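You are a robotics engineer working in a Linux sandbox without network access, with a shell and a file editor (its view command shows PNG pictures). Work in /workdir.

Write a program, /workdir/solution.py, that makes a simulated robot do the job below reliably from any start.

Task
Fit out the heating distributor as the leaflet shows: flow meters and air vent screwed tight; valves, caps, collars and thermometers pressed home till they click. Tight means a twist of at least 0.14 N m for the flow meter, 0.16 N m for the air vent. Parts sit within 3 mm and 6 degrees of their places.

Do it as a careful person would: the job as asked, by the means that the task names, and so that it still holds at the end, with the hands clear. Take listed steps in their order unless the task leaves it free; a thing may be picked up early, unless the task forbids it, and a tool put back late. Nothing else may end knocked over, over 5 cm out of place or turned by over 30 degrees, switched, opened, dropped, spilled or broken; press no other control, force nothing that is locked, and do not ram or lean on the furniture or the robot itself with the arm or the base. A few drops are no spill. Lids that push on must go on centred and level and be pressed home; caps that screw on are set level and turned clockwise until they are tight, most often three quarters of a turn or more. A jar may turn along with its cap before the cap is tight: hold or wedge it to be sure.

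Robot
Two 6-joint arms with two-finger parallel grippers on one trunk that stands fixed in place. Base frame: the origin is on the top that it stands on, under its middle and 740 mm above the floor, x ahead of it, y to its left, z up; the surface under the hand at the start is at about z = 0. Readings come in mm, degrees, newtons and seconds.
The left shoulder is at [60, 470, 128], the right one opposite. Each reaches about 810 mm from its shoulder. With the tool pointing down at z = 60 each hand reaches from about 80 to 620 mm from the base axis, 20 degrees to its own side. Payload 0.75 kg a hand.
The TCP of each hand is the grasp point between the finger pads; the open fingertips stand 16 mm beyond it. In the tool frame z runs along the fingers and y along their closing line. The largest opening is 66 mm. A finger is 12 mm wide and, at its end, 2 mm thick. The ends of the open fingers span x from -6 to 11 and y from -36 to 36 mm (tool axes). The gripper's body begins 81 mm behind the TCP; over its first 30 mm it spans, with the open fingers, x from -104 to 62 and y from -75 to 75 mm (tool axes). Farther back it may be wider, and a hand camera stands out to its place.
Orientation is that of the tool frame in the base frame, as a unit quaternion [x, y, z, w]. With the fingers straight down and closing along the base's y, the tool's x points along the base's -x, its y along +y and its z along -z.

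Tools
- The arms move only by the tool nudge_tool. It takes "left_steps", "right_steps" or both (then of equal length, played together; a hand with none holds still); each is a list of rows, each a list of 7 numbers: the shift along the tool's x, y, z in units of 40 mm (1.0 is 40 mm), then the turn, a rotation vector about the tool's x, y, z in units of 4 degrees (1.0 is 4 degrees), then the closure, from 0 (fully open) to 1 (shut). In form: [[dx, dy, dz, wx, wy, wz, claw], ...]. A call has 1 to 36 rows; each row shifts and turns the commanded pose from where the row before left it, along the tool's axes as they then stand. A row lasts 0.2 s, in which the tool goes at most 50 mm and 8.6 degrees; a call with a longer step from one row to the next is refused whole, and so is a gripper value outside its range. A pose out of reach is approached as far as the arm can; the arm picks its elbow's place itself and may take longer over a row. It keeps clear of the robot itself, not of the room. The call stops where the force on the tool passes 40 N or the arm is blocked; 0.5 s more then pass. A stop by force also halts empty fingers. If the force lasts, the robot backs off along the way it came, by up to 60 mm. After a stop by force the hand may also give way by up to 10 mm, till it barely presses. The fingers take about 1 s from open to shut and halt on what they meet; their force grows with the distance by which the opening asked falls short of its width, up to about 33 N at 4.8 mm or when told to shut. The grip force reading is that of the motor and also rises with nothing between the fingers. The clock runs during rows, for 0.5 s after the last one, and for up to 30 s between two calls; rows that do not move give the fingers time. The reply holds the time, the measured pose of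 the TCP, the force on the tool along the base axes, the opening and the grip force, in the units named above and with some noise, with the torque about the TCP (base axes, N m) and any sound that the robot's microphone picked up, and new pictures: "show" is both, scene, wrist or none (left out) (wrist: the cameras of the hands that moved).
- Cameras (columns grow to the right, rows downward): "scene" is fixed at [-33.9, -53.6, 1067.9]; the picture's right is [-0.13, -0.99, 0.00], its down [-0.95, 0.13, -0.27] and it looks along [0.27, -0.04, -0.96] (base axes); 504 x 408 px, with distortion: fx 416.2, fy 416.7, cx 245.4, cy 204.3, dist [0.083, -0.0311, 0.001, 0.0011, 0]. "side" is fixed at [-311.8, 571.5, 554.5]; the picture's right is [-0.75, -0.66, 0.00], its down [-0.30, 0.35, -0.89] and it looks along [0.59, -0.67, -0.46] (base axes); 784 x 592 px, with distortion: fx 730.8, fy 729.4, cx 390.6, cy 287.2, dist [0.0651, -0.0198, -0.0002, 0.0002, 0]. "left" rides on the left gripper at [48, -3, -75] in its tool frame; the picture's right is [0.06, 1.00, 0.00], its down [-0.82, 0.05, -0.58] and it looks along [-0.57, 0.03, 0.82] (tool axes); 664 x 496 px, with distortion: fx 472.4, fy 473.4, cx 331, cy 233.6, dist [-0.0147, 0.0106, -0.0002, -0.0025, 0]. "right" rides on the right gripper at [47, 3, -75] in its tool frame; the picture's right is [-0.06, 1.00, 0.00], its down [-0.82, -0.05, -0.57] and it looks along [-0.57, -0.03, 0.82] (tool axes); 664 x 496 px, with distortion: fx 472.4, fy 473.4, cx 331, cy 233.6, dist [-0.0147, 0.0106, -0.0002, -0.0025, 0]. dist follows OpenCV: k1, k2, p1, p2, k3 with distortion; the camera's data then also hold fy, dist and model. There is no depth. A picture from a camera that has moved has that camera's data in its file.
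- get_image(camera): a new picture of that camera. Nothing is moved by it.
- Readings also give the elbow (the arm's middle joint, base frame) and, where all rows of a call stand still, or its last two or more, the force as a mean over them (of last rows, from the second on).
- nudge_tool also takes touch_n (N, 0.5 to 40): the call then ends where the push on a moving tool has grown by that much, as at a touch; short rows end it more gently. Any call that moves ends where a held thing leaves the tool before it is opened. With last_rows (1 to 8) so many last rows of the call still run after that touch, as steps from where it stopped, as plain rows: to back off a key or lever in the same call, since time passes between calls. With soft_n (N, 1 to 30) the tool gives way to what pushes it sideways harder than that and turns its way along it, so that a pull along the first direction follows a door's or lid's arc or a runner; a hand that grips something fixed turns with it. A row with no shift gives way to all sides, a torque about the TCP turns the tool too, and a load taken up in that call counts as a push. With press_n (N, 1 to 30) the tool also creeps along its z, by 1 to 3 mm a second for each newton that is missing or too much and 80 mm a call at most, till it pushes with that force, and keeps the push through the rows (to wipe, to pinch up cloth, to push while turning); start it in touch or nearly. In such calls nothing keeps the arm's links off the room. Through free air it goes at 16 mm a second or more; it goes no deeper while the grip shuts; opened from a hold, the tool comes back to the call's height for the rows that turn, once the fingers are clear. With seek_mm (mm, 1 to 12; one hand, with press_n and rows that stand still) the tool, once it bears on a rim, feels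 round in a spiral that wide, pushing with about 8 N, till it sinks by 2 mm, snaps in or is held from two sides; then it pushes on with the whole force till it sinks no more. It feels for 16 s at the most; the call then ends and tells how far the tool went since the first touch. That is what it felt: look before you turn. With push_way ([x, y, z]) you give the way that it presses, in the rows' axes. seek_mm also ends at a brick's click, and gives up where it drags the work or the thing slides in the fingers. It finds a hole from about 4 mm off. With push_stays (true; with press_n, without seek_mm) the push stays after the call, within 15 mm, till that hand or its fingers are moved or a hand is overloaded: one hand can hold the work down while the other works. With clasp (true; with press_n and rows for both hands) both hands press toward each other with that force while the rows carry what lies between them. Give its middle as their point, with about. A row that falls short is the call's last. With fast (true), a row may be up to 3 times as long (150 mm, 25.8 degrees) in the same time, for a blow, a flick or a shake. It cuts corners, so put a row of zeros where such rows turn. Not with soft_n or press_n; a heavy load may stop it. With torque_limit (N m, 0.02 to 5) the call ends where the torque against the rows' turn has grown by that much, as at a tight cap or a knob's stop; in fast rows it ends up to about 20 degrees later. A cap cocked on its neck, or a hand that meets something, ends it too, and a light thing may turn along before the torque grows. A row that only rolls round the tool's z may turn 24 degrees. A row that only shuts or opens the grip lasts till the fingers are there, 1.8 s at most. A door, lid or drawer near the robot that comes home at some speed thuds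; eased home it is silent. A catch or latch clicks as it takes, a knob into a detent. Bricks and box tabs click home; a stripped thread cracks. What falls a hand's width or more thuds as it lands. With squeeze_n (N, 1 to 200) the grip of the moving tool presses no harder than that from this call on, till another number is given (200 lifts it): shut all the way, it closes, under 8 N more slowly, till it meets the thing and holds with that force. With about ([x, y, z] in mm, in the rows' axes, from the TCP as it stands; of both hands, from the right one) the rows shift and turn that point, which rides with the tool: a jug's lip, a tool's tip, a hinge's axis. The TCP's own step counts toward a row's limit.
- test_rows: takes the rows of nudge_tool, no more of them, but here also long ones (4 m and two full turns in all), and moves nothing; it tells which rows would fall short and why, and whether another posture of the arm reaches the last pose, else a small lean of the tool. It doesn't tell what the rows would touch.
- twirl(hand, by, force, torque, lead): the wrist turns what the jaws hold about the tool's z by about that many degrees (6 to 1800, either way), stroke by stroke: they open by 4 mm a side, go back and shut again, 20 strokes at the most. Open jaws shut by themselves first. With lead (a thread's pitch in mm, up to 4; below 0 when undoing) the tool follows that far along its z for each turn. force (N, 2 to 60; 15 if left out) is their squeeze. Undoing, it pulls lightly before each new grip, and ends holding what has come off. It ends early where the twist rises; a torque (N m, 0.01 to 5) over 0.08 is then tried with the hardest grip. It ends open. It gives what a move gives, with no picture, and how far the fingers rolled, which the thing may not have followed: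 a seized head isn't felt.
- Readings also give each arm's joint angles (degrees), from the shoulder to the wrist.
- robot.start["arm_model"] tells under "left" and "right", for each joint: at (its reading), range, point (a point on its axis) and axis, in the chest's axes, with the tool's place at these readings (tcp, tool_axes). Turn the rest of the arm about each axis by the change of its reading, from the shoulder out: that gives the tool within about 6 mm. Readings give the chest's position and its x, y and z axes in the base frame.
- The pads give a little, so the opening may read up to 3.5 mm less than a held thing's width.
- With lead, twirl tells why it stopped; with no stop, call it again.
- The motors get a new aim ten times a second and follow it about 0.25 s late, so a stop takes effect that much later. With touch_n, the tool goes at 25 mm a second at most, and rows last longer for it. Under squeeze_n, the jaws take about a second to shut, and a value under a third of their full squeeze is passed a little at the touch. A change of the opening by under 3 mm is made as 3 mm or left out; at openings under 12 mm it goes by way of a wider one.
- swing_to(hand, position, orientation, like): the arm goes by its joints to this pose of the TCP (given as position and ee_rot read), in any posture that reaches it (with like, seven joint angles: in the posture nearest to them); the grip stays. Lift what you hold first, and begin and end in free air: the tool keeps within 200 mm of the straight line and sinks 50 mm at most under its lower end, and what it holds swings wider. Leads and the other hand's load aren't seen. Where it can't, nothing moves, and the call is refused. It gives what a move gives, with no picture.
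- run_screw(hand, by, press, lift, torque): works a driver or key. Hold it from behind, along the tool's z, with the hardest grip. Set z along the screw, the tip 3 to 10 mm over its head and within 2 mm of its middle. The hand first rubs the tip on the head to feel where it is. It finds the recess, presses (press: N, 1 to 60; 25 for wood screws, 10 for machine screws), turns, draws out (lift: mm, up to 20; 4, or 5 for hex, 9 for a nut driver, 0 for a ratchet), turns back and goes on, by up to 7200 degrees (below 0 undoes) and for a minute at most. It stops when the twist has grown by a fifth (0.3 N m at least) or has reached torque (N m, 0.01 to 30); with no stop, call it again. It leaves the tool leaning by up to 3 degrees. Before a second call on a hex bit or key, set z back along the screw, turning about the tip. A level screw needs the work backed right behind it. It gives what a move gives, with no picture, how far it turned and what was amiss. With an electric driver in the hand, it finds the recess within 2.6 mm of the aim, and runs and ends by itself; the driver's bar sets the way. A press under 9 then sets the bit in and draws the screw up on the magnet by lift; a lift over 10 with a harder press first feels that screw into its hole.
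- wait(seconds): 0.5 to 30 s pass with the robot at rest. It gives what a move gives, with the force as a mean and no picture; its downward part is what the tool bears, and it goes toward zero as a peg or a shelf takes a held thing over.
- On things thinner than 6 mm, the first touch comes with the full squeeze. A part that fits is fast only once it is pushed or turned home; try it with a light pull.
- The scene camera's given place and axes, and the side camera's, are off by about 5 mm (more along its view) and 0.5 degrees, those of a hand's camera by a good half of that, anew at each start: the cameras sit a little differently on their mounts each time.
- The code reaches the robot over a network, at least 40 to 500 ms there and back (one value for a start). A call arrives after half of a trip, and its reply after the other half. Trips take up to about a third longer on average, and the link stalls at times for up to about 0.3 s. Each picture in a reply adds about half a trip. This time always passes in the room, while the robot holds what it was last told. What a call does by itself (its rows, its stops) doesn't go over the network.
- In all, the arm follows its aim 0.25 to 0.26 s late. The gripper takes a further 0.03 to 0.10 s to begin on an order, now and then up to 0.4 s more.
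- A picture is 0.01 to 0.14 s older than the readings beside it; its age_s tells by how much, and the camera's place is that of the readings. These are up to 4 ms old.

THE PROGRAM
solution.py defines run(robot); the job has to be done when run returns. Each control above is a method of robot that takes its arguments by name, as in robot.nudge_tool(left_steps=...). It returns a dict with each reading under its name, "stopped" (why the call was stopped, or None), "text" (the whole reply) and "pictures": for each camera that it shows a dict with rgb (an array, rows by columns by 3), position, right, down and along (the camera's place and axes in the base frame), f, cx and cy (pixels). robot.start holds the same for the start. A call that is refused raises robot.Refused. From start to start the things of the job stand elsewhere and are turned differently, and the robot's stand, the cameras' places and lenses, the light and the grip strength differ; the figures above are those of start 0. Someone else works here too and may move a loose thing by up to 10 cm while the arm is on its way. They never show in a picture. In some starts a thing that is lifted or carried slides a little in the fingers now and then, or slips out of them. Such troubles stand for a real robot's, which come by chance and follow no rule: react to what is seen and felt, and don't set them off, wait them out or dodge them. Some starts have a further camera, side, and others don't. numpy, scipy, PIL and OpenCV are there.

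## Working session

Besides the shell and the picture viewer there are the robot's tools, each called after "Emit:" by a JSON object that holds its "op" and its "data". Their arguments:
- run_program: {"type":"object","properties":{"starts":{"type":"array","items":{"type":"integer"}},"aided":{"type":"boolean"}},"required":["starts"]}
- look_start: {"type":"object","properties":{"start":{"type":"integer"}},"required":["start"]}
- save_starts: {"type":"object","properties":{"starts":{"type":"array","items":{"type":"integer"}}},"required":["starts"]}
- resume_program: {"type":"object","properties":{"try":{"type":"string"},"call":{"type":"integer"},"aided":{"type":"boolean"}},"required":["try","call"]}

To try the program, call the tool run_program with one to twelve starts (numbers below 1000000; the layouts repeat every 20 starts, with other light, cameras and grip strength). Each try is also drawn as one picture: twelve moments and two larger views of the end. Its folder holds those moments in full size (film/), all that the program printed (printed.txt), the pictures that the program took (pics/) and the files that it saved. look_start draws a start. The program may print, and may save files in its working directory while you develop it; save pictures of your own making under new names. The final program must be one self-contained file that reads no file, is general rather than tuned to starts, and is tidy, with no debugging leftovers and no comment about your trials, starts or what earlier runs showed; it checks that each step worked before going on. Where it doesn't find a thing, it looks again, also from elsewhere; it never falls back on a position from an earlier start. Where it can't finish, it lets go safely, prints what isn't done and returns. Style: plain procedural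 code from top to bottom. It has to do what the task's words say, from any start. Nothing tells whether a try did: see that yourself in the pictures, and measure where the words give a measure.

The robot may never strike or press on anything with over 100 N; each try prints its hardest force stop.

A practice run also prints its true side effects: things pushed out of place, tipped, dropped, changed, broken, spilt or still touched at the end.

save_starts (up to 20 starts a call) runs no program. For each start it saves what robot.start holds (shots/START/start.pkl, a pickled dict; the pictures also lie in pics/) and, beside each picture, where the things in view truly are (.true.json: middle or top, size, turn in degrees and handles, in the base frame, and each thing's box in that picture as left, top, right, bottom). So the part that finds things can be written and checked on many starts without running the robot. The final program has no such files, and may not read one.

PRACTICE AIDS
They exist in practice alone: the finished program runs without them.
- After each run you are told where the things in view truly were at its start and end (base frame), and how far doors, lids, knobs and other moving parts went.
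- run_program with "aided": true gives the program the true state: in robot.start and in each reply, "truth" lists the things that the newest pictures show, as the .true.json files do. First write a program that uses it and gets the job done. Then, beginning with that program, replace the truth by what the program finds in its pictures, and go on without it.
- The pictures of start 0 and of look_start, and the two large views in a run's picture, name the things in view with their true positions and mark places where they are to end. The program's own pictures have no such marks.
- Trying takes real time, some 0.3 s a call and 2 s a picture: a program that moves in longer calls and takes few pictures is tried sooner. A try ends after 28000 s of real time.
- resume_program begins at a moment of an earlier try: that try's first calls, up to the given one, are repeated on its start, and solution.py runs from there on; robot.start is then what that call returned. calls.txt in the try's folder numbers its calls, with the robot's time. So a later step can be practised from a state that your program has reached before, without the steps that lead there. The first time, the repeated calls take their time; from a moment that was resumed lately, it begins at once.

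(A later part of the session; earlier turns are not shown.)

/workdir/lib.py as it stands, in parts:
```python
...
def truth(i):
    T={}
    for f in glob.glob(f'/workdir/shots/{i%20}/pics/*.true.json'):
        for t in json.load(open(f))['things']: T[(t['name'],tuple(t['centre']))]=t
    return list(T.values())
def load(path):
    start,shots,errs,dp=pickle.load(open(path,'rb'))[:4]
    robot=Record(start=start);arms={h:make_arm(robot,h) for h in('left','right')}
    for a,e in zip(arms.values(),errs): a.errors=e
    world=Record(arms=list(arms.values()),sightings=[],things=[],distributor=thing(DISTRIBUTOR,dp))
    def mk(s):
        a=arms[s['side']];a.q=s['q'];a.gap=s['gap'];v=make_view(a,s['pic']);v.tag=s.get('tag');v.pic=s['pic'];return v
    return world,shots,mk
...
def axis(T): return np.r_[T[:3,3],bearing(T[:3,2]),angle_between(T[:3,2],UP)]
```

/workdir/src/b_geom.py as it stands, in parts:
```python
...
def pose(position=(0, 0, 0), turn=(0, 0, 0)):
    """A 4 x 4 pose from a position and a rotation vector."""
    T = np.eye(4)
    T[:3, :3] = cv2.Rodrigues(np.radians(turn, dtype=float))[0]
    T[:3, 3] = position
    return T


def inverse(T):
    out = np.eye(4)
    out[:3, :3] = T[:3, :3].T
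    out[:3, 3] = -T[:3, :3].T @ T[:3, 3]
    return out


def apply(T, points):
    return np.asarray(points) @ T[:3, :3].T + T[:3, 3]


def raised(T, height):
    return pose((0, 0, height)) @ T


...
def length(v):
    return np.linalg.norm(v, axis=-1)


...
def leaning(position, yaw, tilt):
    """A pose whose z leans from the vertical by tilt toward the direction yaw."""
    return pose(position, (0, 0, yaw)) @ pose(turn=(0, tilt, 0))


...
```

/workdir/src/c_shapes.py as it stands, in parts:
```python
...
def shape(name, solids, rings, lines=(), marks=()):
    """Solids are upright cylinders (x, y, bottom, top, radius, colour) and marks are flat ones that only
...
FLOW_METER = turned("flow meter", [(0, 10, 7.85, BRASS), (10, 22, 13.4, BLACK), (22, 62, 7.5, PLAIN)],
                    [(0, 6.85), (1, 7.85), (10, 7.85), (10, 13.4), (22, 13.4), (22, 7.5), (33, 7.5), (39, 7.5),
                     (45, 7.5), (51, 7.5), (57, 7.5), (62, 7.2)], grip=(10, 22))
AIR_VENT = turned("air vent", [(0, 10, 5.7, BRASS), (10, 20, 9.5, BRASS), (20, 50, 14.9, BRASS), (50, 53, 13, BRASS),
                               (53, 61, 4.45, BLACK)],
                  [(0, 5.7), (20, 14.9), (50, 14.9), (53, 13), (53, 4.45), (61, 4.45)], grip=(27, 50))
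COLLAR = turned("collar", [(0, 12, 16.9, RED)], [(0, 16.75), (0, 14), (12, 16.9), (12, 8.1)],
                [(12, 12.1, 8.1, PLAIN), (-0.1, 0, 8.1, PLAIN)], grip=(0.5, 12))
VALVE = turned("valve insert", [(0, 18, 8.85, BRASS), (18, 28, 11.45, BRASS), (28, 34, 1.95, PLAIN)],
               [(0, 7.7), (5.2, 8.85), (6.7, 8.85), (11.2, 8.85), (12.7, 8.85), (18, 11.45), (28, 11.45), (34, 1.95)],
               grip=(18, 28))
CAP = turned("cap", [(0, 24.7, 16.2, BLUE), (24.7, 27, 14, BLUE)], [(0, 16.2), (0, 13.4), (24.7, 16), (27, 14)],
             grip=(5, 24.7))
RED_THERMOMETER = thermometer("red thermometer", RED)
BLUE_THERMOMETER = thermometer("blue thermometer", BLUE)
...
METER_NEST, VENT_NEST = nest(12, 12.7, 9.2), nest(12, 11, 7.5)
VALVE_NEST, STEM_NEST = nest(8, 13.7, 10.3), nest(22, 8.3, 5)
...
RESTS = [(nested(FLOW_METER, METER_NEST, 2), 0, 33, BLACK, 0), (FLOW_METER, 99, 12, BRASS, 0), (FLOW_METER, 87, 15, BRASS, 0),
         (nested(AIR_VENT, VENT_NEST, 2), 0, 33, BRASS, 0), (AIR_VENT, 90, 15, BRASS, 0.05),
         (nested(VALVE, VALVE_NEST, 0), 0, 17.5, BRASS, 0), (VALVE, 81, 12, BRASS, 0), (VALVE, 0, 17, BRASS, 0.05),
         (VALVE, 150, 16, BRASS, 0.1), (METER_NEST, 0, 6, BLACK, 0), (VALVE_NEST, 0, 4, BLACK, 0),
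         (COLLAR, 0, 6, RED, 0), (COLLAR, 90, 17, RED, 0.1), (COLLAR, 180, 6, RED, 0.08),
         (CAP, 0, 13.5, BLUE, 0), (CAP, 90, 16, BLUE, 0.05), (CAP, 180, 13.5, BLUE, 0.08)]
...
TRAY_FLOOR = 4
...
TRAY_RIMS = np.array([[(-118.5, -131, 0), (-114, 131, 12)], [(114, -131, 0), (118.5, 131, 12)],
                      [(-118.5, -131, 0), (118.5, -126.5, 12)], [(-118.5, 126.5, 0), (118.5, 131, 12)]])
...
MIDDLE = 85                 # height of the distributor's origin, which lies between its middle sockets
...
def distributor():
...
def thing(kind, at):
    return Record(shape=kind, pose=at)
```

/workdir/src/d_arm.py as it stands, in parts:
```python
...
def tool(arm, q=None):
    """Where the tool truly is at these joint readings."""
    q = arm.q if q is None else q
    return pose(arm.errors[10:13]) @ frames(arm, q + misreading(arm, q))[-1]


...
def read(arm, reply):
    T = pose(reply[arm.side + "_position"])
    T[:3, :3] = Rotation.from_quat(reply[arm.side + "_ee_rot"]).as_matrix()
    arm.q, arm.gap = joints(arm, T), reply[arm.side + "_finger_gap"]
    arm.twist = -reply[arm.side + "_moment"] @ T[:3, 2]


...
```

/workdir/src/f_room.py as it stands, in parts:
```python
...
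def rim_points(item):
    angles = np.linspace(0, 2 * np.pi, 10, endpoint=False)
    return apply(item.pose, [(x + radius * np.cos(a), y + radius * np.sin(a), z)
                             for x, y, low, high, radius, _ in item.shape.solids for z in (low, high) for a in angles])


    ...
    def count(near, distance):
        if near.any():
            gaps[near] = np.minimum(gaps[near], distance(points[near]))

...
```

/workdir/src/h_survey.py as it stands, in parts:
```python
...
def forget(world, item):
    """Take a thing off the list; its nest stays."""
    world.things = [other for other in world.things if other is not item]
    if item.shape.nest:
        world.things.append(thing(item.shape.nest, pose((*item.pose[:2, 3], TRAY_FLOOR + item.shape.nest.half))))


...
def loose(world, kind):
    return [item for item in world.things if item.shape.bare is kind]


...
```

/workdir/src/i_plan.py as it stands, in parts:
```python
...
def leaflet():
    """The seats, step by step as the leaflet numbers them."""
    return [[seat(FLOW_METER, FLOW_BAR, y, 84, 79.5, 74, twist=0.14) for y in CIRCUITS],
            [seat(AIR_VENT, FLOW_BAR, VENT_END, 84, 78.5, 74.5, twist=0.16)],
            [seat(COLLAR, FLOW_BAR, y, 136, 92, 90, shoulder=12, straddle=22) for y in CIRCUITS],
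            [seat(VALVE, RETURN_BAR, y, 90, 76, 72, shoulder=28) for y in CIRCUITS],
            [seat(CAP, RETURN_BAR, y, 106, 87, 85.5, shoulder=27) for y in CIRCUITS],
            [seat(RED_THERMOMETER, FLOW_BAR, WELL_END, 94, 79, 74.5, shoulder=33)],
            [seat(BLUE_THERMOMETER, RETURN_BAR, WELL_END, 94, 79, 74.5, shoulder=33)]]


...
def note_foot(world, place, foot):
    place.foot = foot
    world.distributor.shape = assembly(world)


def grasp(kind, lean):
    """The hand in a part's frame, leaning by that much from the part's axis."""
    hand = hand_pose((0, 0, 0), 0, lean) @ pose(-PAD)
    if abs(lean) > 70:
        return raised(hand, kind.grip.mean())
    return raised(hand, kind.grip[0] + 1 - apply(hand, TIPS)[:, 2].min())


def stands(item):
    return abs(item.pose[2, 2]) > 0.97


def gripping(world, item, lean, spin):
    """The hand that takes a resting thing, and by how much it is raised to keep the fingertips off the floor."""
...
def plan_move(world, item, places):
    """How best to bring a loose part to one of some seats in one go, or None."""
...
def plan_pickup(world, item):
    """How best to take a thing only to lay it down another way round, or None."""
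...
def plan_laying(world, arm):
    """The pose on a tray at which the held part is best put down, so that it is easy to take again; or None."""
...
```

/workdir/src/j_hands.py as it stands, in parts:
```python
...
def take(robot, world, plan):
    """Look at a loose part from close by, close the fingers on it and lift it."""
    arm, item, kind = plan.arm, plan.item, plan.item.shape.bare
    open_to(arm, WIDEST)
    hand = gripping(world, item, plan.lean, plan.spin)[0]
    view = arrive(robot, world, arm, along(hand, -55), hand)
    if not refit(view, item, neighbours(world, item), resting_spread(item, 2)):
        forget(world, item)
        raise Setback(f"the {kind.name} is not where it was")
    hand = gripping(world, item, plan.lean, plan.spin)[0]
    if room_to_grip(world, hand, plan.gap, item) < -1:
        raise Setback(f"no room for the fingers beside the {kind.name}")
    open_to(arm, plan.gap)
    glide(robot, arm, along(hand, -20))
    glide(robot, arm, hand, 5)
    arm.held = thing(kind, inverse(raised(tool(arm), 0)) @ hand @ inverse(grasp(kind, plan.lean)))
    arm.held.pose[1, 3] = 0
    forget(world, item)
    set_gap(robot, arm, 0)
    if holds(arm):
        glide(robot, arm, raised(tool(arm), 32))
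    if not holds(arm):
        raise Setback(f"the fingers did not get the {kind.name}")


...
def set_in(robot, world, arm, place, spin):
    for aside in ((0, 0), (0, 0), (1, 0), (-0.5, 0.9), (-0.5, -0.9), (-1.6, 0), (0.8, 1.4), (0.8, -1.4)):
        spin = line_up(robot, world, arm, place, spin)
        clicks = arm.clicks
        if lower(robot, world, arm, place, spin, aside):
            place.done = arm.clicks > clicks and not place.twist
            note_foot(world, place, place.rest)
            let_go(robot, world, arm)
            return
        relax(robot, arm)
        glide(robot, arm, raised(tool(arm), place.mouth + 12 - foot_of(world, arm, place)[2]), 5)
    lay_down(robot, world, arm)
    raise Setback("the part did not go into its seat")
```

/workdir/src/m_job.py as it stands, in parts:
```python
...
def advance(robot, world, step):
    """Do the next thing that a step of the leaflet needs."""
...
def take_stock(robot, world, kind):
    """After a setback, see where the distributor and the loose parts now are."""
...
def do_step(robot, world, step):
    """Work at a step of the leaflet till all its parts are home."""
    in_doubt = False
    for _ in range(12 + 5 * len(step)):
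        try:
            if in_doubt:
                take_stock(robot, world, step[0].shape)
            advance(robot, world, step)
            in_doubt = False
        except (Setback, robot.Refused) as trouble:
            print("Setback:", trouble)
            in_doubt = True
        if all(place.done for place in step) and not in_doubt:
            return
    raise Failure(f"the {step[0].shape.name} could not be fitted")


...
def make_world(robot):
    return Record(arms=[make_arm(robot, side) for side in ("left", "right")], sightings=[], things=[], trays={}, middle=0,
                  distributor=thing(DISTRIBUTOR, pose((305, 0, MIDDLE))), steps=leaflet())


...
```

```bash
cd /workdir; cat > ed.py <<'E'
def sub(f,a,b,n=1):
    f='/workdir/src/'+f if not f.startswith('/') else f
    s=open(f).read(); assert s.count(a)>=1,(f,a); open(f,'w').write(s.replace(a,b) if n==0 else s.replace(a,b,n))
E
python3 - <<'E'
from ed import sub
sub('j_hands.py','''    hand = gripping(world, item, plan.lean, plan.spin)[0]
    if room_to_grip''','''    hand, lift = gripping(world, item, plan.lean, plan.spin)
    if room_to_grip''')
sub('j_hands.py','''inverse(raised(tool(arm), 0)) @ hand @ inverse(grasp(kind, plan.lean)))''','''inverse(tool(arm)) @ raised(hand, -lift) @ inverse(grasp(kind, plan.lean)))''')
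sub('j_hands.py','''note_foot(world, place, place.rest)''','''note_foot(world, place, place.home if place.done else place.rest)''')
sub('i_plan.py','''90, 76, 72''','''90, 74, 72''')
sub('m_job.py','''                take_stock(robot, world, step[0].shape)
            advance(robot, world, step)
            in_doubt = False
        except (Setback, robot.Refused) as trouble:
            print("Setback:", trouble)
            in_doubt = True
        if all(place.done for place in step) and not in_doubt:
            return
''','''                take_stock(robot, world, step[0].shape)
                in_doubt = False
            if all(place.done for place in step):
                return
            advance(robot, world, step)
        except (Setback, robot.Refused) as trouble:
            print("Setback:", trouble)
            in_doubt = True
''')
E
cat > t12.py <<'E'
# offline planner test on the 20 layouts
from lib import *
NAMES={'flow meter':FLOW_METER,'air vent':AIR_VENT,'locking collar':COLLAR,'valve insert':VALVE,'valve cap':CAP,'red thermometer':RED_THERMOMETER,'blue thermometer':BLUE_THERMOMETER}
def true_world(i):
    start=pickle.load(open(f'shots/{i}/start.pkl','rb'));w=make_world(Record(start=start));T=truth(i)
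    d=next(t for t in T if t['name'].startswith('heating'))
    w.distributor.pose=pose((*d['centre'][:2],MIDDLE),(0,0,d['yaw']+90))
    for side,nm,off in(('left','blue thermometer',(70,0)),('right','red thermometer',(70,78))):
        t=next((t for t in T if t['name']==nm),None)
        if t is None:
            t=next((t for t in T if t['name']=='air vent'),None) if side=='right' else None;off=(70,-78)
        w.trays[side]=pose((*t['centre'][:2],0),(0,0,t['yaw']+90))@pose((-off[0],-off[1],0)) if t else pose((332,d['centre'][1]+(315 if side=='left' else -315),0))
    w.middle=(w.trays['left'][1,3]+w.trays['right'][1,3])/2
    for t in T:
        if t['name'] in NAMES:
            k=NAMES[t['name']]
            if t['tilt']<10: k=next((r[0] for r in RESTS if r[0].bare is k and r[0].nest),k)
            w.things.append(thing(k,leaning(t['centre'],t['yaw']+180,t['tilt'])))
    for side,n in(('left',VALVE_NEST),('right',METER_NEST)):
        for y in(0,78,-78):
            p=apply(w.trays[side],(0,y,TRAY_FLOOR+n.half))
            if not any(it.shape.nest and length(it.pose[:2,3]-p[:2])<8 for it in w.things): w.things.append(thing(n,pose(p)))
    return w
if __name__=='__main__':
  for i in map(int,sys.argv[1:]):
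    w=true_world(i);t0=time.time();out=[]
    for step in w.steps:
        while any(p.foot is None for p in step):
            empty=[p for p in step if p.foot is None];items=loose(w,step[0].shape)
            if not items: out.append('missing '+step[0].shape.name);break
            items=[it for it in items if not stands(it)] or items
            plan=min(filter(None,[plan_move(w,it,empty) for it in items]),key=lambda p:p.cost,default=None)
            if plan is None or plan.cost>9:
                pk=[plan_pickup(w,it) for it in items];c=plan and round(plan.cost,1)
                plan=min(filter(None,pk+[plan]),key=lambda p:p.cost+(0 if p.place else 7),default=None)
                if plan is None: out.append(f'STUCK {step[0].shape.name} {[axis(it.pose).round() for it in items]}');break
            forget(w,plan.item)
            if plan.place:
                note_foot(w,plan.place,plan.place.home)
                if not stands(plan.item) or plan.cost>4: out.append(f'{step[0].shape.name[:5]}{"" if stands(plan.item) else "/L"} {plan.cost:.1f} {plan.arm.side[0]} lean {plan.lean}')
            else:
                plan.arm.held=thing(step[0].shape,inverse(grasp(step[0].shape,plan.lean)));at=plan_laying(w,plan.arm);plan.arm.held=None
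                out.append(f'RELAY({c}) {plan.cost:.1f} lean {plan.lean} -> {None if at is None else axis(at).round()}')
                if at is None: break
                w.things.append(thing(step[0].shape,at))
                if sum('RELAY' in o for o in out)>6: break
    print(i,round(time.time()-t0),' | '.join(out),flush=True)
E
df -h /workdir | tail -1; ls runs/014_start0 runs/014_start0/pics | head -40; (python3 t12.py 0 1 2 3 4 5 6 7 8 9 > /tmp/a.txt & python3 t12.py 10 11 12 13 14 15 16 17 18 19 > /tmp/b.txt; wait); cat /tmp/a.txt /tmp/b.txt
```

```text
/dev/vda        252G  1.9G   80G   3% /
runs/014_start0:
calls.pkl
calls.txt
film
film.png
log.pkl
marks.pkl
pics
printed.txt
solution.py

runs/014_start0/pics:
112_right.json
112_right.png
115_left.json
115_left.png
121_left.json
121_left.png
126_left.json
126_left.png
137_left.json
137_left.png
138_left.json
138_left.png
144_left.json
144_left.png
148_left.json
148_left.png
158_left.json
158_left.png
159_left.json
159_left.png
165_left.json
165_left.png
169_left.json
169_left.png
178_left.json
178_left.png
181_right.json
181_right.pngTraceback (most recent call last):
  File "/workdir/t12.py", line 26, in <module>
    w=true_world(i);t0=time.time();out=[]
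  File "/workdir/t12.py", line 5, in true_world
    start=pickle.load(open(f'shots/{i}/start.pkl','rb'));w=make_world(Record(start=start));T=truth(i)
                                                           ~~~~~~~~~~^^^^^^^^^^^^^^^^^^^^^
  File "/workdir/src/m_job.py", line 120, in make_world
    return Record(arms=[make_arm(robot, side) for side in ("left", "right")], sightings=[], things=[], trays={}, middle=0,
                        ~~~~~~~~^^^^^^^^^^^^^
  File "/workdir/src/d_arm.py", line 18, in make_arm
    read(arm, robot.start)
    ~~~~^^^^^^^^^^^^^^^^^^
  File "/workdir/src/d_arm.py", line 98, in read
    arm.twist = -reply[arm.side + "_moment"] @ T[:3, 2]
                ^^^^^^^^^^^^^^^^^^^^^^^^^^^^
TypeError: bad operand type for unary -: 'list'
Traceback (most recent call last):
  File "/workdir/t12.py", line 26, in <module>
    w=true_world(i);t0=time.time();out=[]
  File "/workdir/t12.py", line 5, in true_world
    start=pickle.load(open(f'shots/{i}/start.pkl','rb'));w=make_world(Record(start=start));T=truth(i)
                                                           ~~~~~~~~~~^^^^^^^^^^^^^^^^^^^^^
  File "/workdir/src/m_job.py", line 120, in make_world
    return Record(arms=[make_arm(robot, side) for side in ("left", "right")], sightings=[], things=[], trays={}, middle=0,
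                        ~~~~~~~~^^^^^^^^^^^^^
  File "/workdir/src/d_arm.py", line 18, in make_arm
    read(arm, robot.start)
    ~~~~^^^^^^^^^^^^^^^^^^
  File "/workdir/src/d_arm.py", line 98, in read
    arm.twist = -reply[arm.side + "_moment"] @ T[:3, 2]
                ^^^^^^^^^^^^^^^^^^^^^^^^^^^^
TypeError: bad operand type for unary -: 'list'
```

```bash
cd /workdir; python3 - <<'E'
from ed import sub
sub('d_arm.py','-reply[arm.side + "_moment"] @ T[:3, 2]','-T[:3, 2] @ reply[arm.side + "_moment"]')
E
export OMP_NUM_THREADS=1 OPENBLAS_NUM_THREADS=1; (python3 t12.py 0 1 2 3 4 5 6 7 8 9 > /tmp/a.txt & python3 t12.py 10 11 12 13 14 15 16 17 18 19 > /tmp/b.txt; wait); cat /tmp/a.txt /tmp/b.txt
```

```text
0 8 flow /L 2.8 r lean -50 | RELAY(None) 2.9 lean 90 -> [390.00 -365.00  16.00 168.00  99.00] | flow /L 2.9 r lean -45 | valve/L 2.7 l lean -50 | valve/L 4.4 l lean -35
1 8 RELAY(None) 5.4 lean -120 -> [270.00 -205.00  16.00 -158.00  99.00] | flow /L 3.0 r lean -45 | STUCK flow meter [array([364.00, -269.00,  16.00,  65.00,  99.00])] | valve/L 5.0 l lean -45 | RELAY(None) 3.5 lean 90 -> [379.00 283.00  16.00 180.00  81.00] | valve/L 1.9 l lean 40
2 5 flow /L 4.9 r lean -50 | STUCK flow meter [array([351.00, -204.00,  19.00,  93.00,  87.00])] | valve/L 1.1 l lean 35 | valve/L 3.8 l lean -60
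3 6 flow /L 5.4 r lean -65 | RELAY(None) 3.2 lean -105 -> [270.00 -285.00  16.00 161.00  99.00] | flow /L 2.6 r lean -45 | valve/L 2.9 l lean -55 | valve/L 6.2 l lean 50
4 8 RELAY(None) 0.1 lean 90 -> [300.00 -345.00  16.00 148.00  99.00] | flow /L 3.1 r lean -45 | valve/L 4.0 l lean 65 | RELAY(None) 2.3 lean 120 -> [381.00 243.00  16.00  85.00  81.00] | valve/L 2.3 l lean -45
5 9 flow /L 5.5 r lean -50 | RELAY(None) 0.7 lean -90 -> [300.00 270.00  16.00 170.00  81.00] | valve/L 2.1 l lean -40 | RELAY(None) 2.6 lean 90 -> [390.00 255.00  16.00 177.00  81.00] | valve/L 1.8 l lean -30
6 5 flow /L 4.7 r lean -55 | valve/L 9.8 l lean -65 | STUCK valve insert [array([333.00, 148.00,  16.00,   9.00,  81.00])]
7 9 flow /L 4.2 r lean 65 | RELAY(None) 0.0 lean 90 -> [255.00 -330.00  16.00 156.00  99.00] | flow /L 2.7 r lean -45 | valve/L 7.5 l lean -45 | RELAY(None) 1.8 lean 90 -> [390.00 255.00  16.00 177.00  81.00] | valve/L 1.9 l lean -35
8 6 flow /L 4.1 r lean -65 | STUCK flow meter [array([303.00, -214.00,  16.00,  97.00,  99.00])] | valve/L 3.8 l lean -60 | valve/L 8.3 l lean 60
9 9 RELAY(None) 0.0 lean -90 -> [270.00 -330.00  16.00 154.00  99.00] | flow /L 2.6 r lean -45 | RELAY(None) 3.5 lean 90 -> [390.00 -300.00  16.00 177.00  99.00] | flow /L 2.9 r lean -45 | valve/L 3.1 l lean -55 | valve/L 5.4 l lean -35
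10 17 STUCK flow meter [array([314.00, -332.00,  16.00, -172.00,  99.00])] | colla 4.2 r lean 25 | valve/L 2.1 l lean -30 | RELAY(None) 0.4 lean 90 -> [390.00 255.00  16.00 177.00  81.00] | valve/L 1.8 l lean -25
11 8 RELAY(None) 1.2 lean 90 -> [270.00 -270.00  16.00 164.00  99.00] | flow /L 2.6 r lean -45
12 8 RELAY(None) 0.0 lean 90 -> [390.00 -365.00  16.00 168.00  99.00] | flow /L 2.9 r lean -45 | RELAY(None) 0.0 lean 90 -> [390.00 -365.00  16.00 168.00  99.00] | flow /L 2.9 r lean -45 | valve/L 2.7 l lean -30 | valve/L 3.8 l lean 50
13 10 flow /L 5.4 r lean 65 | RELAY(None) 0.1 lean -90 -> [285.00 -220.00  16.00 168.00  99.00] | flow /L 2.6 r lean -45 | valve/L 4.7 l lean -45 | RELAY(None) 3.0 lean -90 -> [345.00 320.00  16.00 122.00  81.00] | valve/L 1.8 l lean -30 | red t 7.2 r lean 45
14 10 RELAY(None) 0.0 lean 90 -> [270.00 -345.00  16.00 151.00  99.00] | flow /L 2.6 r lean -45 | RELAY(None) 1.5 lean -90 -> [260.00 342.00  16.00  87.00  81.00] | valve/L 1.6 l lean 40 | RELAY(None) 3.2 lean 90 -> [366.00 368.00  16.00 132.00  81.00] | valve/L 1.4 l lean 35
15 8 RELAY(9.6) 0.3 lean -105 -> [285.00 -300.00  16.00 157.00  99.00] | flow /L 4.3 r lean -50 | flow /L 9.6 r lean -60 | valve/L 3.3 l lean -30 | valve/L 5.3 l lean 40
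16 10 flow /L 5.4 r lean -60 | RELAY(None) 0.0 lean 90 -> [263.00 -222.00  16.00 -159.00  99.00] | flow /L 3.0 r lean -45 | RELAY(None) 0.0 lean 90 -> [270.00 225.00  16.00 101.00  81.00] | valve/L 2.1 l lean -40 | RELAY(None) 0.0 lean 90 -> [270.00 225.00  16.00 101.00  81.00] | valve/L 2.2 l lean -40
17 5 STUCK flow meter [array([345.00, -320.00,  16.00,  -8.00,  99.00])] | valve/L 3.1 l lean -45 | valve/L 4.3 l lean -45
18 7 RELAY(None) 2.2 lean 90 -> [390.00 -300.00  16.00 177.00  99.00] | flow /L 2.8 r lean -50 | flow /L 3.0 r lean -45 | valve/L 3.4 l lean -60 | valve/L 4.7 l lean -50
19 7 RELAY(None) 0.0 lean 90 -> [285.00 -235.00  16.00 166.00  99.00] | flow /L 2.9 r lean -50 | valve/L 2.3 l lean 50 | valve/L 6.0 l lean -40 | red t 5.3 r lean 40
```

```bash
cd /workdir; cat > t13.py <<'E'
from t12 import *
def plan_view(w,side,sc=2.2,label=''):
    c=w.trays[side][:3,3];im=np.full((int(300*sc),int(360*sc),3),235,np.uint8)
    def P(p): p=np.asarray(p);return np.c_[(c[1]+180-p[:,1])*sc,(c[0]+150-p[:,0])*sc].round().astype(np.int32)
    for b in TRAY_RIMS: cv2.fillConvexPoly(im,cv2.convexHull(P(apply(w.trays[side],list(product(*b.T))))),(150,150,150))
    for x0,x1 in((-60,-20),(20,60)): cv2.fillConvexPoly(im,cv2.convexHull(P(apply(w.distributor.pose,list(product((x0,x1),(-156,156),(0,)))))),(190,170,170))
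    cols=[(200,200,200),(0,190,230),(0,0,220),(220,80,0),(30,30,30),(255,255,255)]
    for it in w.things:
        for s,rim in zip(it.shape.solids,np.split(rim_points(it),len(it.shape.solids))): cv2.fillConvexPoly(im,cv2.convexHull(P(rim)),cols[int(s[5])] if it.shape.name!='nest' else (90,120,90))
    cv2.putText(im,label,(5,20),0,.7,(0,0,0),2);return im
if __name__=='__main__':
    ims=[plan_view(true_world(i),s,1.6,str(i)) for i,s in((1,'right'),(2,'right'),(6,'left'),(8,'right'),(10,'right'),(17,'right'))]
    cv2.imwrite('v/stuck.png',np.vstack([np.hstack(ims[:3]),np.hstack(ims[3:])]))
E
python3 t13.py
```

```text
(no output)
```

View /workdir/v/stuck.png

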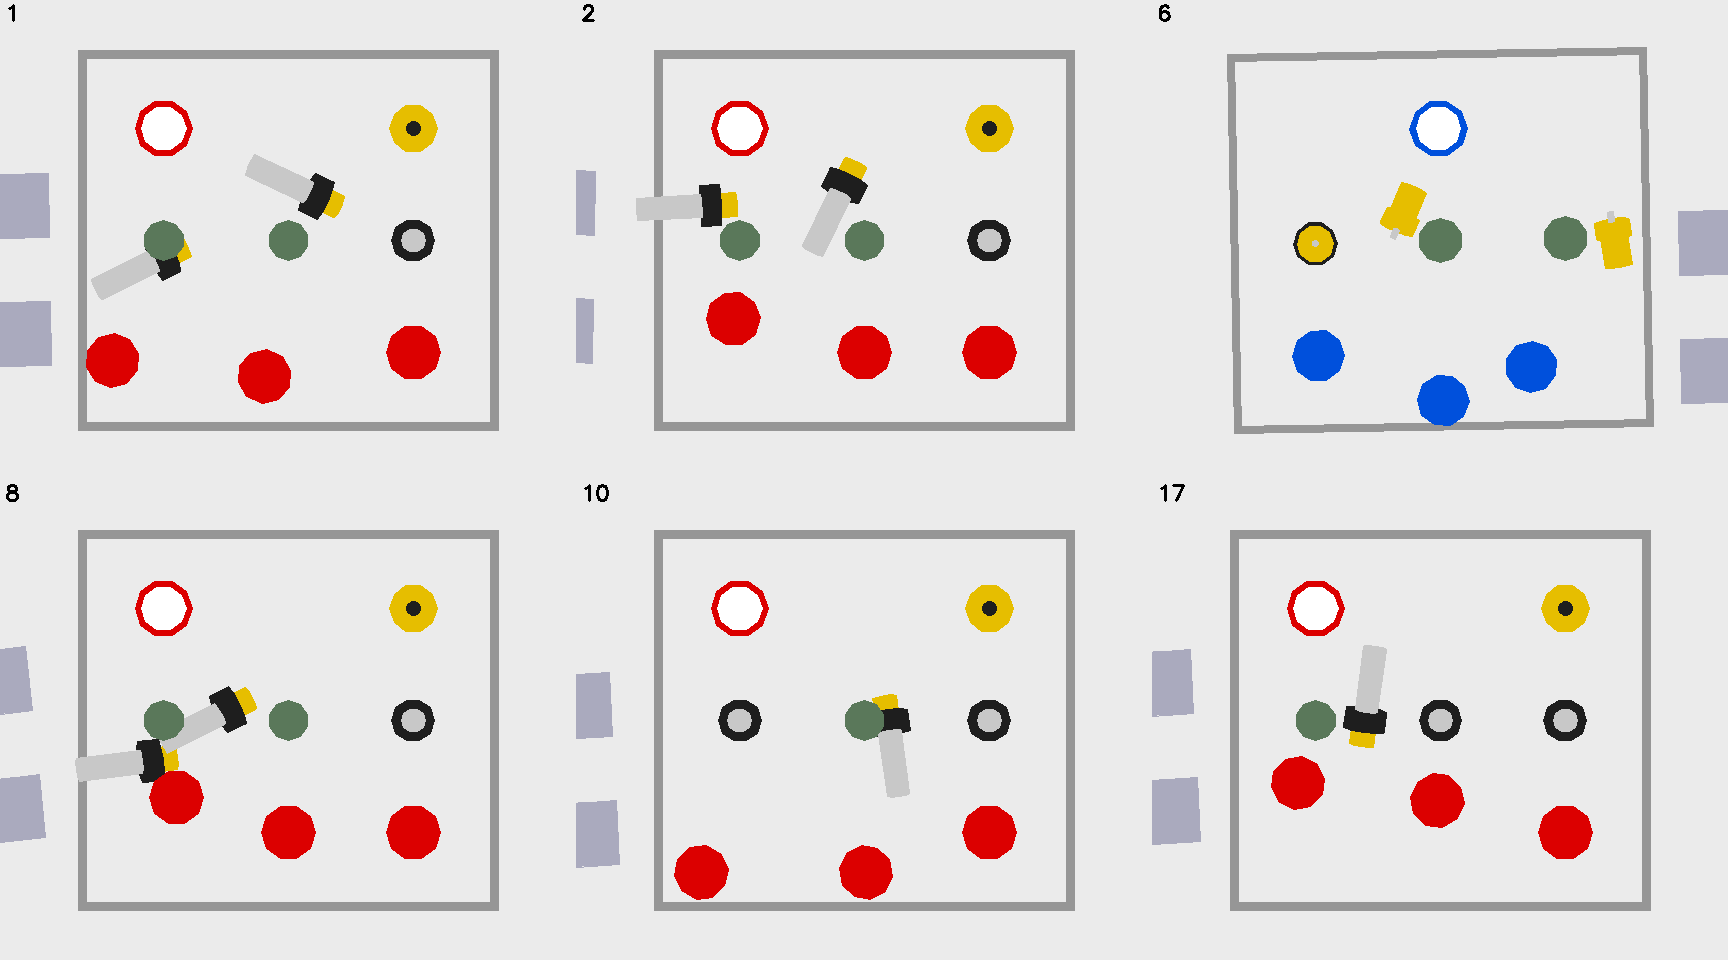

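```bash
cd /workdir; ls shots/10/pics shots/1/pics shots/8/pics; python3 - <<'E'
import cv2,json,glob,numpy as np
out=[]
for i in (1,8,10,17,2):
    for f in sorted(glob.glob(f'shots/{i}/pics/*.true.json')):
        im=cv2.imread(f.replace('.true.json','.png'))
        for t in json.load(open(f))['things']:
            if t['name']=='flow meter' and t['tilt']>50:
                l,tp,r,b=t['box'];c=((l+r)//2,(tp+b)//2);h=int(max(r-l,b-tp,30)*1.0)
                p=cv2.copyMakeBorder(im,300,300,300,300,0)[int(c[1])+300-h:int(c[1])+300+h,int(c[0])+300-h:int(c[0])+300+h]
                p=cv2.resize(p,(300,300),interpolation=cv2.INTER_CUBIC);cv2.putText(p,f"{i} {f.split('_')[-1][:4]} {t['centre'][:2]}",(3,15),0,.5,(0,255,0),1);out.append(p)
while len(out)%5: out.append(out[0]*0)
cv2.imwrite('v/ly.png',np.vstack([np.hstack(out[k:k+5]) for k in range(0,len(out),5)]))
E
```

```text
shots/1/pics:
000_left.json
000_left.png
000_left.true.json
000_right.json
000_right.png
000_right.true.json
000_scene.json
000_scene.png
000_scene.true.json
000_side.json
000_side.png
000_side.true.json

shots/10/pics:
000_left.json
000_left.png
000_left.true.json
000_right.json
000_right.png
000_right.true.json
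000_scene.json
000_scene.png
000_scene.true.json
000_side.json
000_side.png
000_side.true.json

shots/8/pics:
000_left.json
000_left.png
000_left.true.json
000_right.json
000_right.png
000_right.true.json
000_scene.json
000_scene.png
000_scene.true.json
000_side.json
000_side.png
000_side.true.jsonTraceback (most recent call last):
  File "<stdin>", line 8, in <module>
KeyError: 'box'
```

View /workdir/v/ly.png

```text
The path /workdir/v/ly.png does not exist. Please provide a valid path.
```

```bash
cd /workdir; python3 - <<'E'
import cv2,json,glob,numpy as np
out=[]
for i in (1,8,10,17,2):
    for f in sorted(glob.glob(f'shots/{i}/pics/*.true.json')):
        im=cv2.imread(f.replace('.true.json','.png'))
        for t in json.load(open(f))['things']:
            if t['name']=='flow meter' and t['tilt']>50:
                key=[k for k in t if 'box' in k][0]
                l,tp,r,b=t[key];c=((l+r)//2,(tp+b)//2);h=int(max(r-l,b-tp,30)*1.0)
                p=cv2.copyMakeBorder(im,300,300,300,300,0)[int(c[1])+300-h:int(c[1])+300+h,int(c[0])+300-h:int(c[0])+300+h]
                p=cv2.resize(p,(300,300),interpolation=cv2.INTER_CUBIC);cv2.putText(p,f"{i} {f.split('_')[-1][:4]} {t['centre'][:2]}",(3,15),0,.5,(0,255,0),1);out.append(p)
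print(t)
while len(out)%5: out.append(out[0]*0)
cv2.imwrite('v/ly.png',np.vstack([np.hstack(out[k:k+5]) for k in range(0,len(out),5)]))
E
```

```text
Traceback (most recent call last):
  File "<stdin>", line 8, in <module>
IndexError: list index out of range
```

View /workdir/v/ly.png

```text
The path /workdir/v/ly.png does not exist. Please provide a valid path.
```

```bash
cd /workdir; head -c 900 shots/10/pics/000_scene.true.json
```

```text
{"time_s": 0.0, "things": [{"name": "heating distributor", "centre": [292.0, -3.0, 47.0], "size": [308.0, 155.0, 94.0], "yaw": -87.0, "tilt": 0, "foot_top_z": [0.0, 94.0], "box": [194, 190, 308, 259]}, {"name": "valve insert", "centre": [330.0, 393.0, 21.0], "size": [24.0, 24.0, 34.0], "yaw": -90.0, "tilt": 0, "foot_top_z": [4.0, 38.0], "box": [389, 269, 400, 279]}, {"name": "valve cap", "centre": [260.0, 393.0, 18.0], "size": [32.0, 32.0, 27.0], "yaw": -90.0, "tilt": 0, "foot_top_z": [4.0, 31.0], "box": [391, 242, 406, 256]}, {"name": "flow meter", "centre": [330.0, -237.0, 37.0], "size": [27.0, 27.0, 62.0], "yaw": -90.0, "tilt": 0, "foot_top_z": [6.0, 68.0], "box": [152, 208, 163, 221]}, {"name": "locking collar", "centre": [235.0, -213.0, 10.0], "size": [33.0, 33.0, 12.0], "yaw": -155.0, "tilt": 0, "foot_top_z": [4.0, 16.0]}, {"name": "valve insert", "centre": [362.0, 278.0, 16.0], "s
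```

```bash
cd /workdir; python3 - <<'E'
import cv2,json,glob,numpy as np
out=[]
for i in (1,8,10,17,2):
    for f in sorted(glob.glob(f'shots/{i}/pics/*.true.json')):
        im=cv2.imread(f.replace('.true.json','.png'))
        for t in json.load(open(f))['things']:
            if t['name']=='flow meter' and t['tilt']>50 and 'box' in t:
                l,tp,r,b=t['box'];c=((l+r)//2,(tp+b)//2);h=int(max(r-l,b-tp,30)*1.0)
                p=cv2.copyMakeBorder(im,300,300,300,300,0)[int(c[1])+300-h:int(c[1])+300+h,int(c[0])+300-h:int(c[0])+300+h]
                p=cv2.resize(p,(300,300),interpolation=cv2.INTER_CUBIC);cv2.putText(p,f"{i} {f.split('_')[-1][:4]} {t['centre'][:2]}",(3,15),0,.5,(0,255,0),1);out.append(p)
while len(out)%5: out.append(out[0]*0)
cv2.imwrite('v/ly.png',np.vstack([np.hstack(out[k:k+5]) for k in range(0,len(out),5)]))
E
```

```text
(no output)
```

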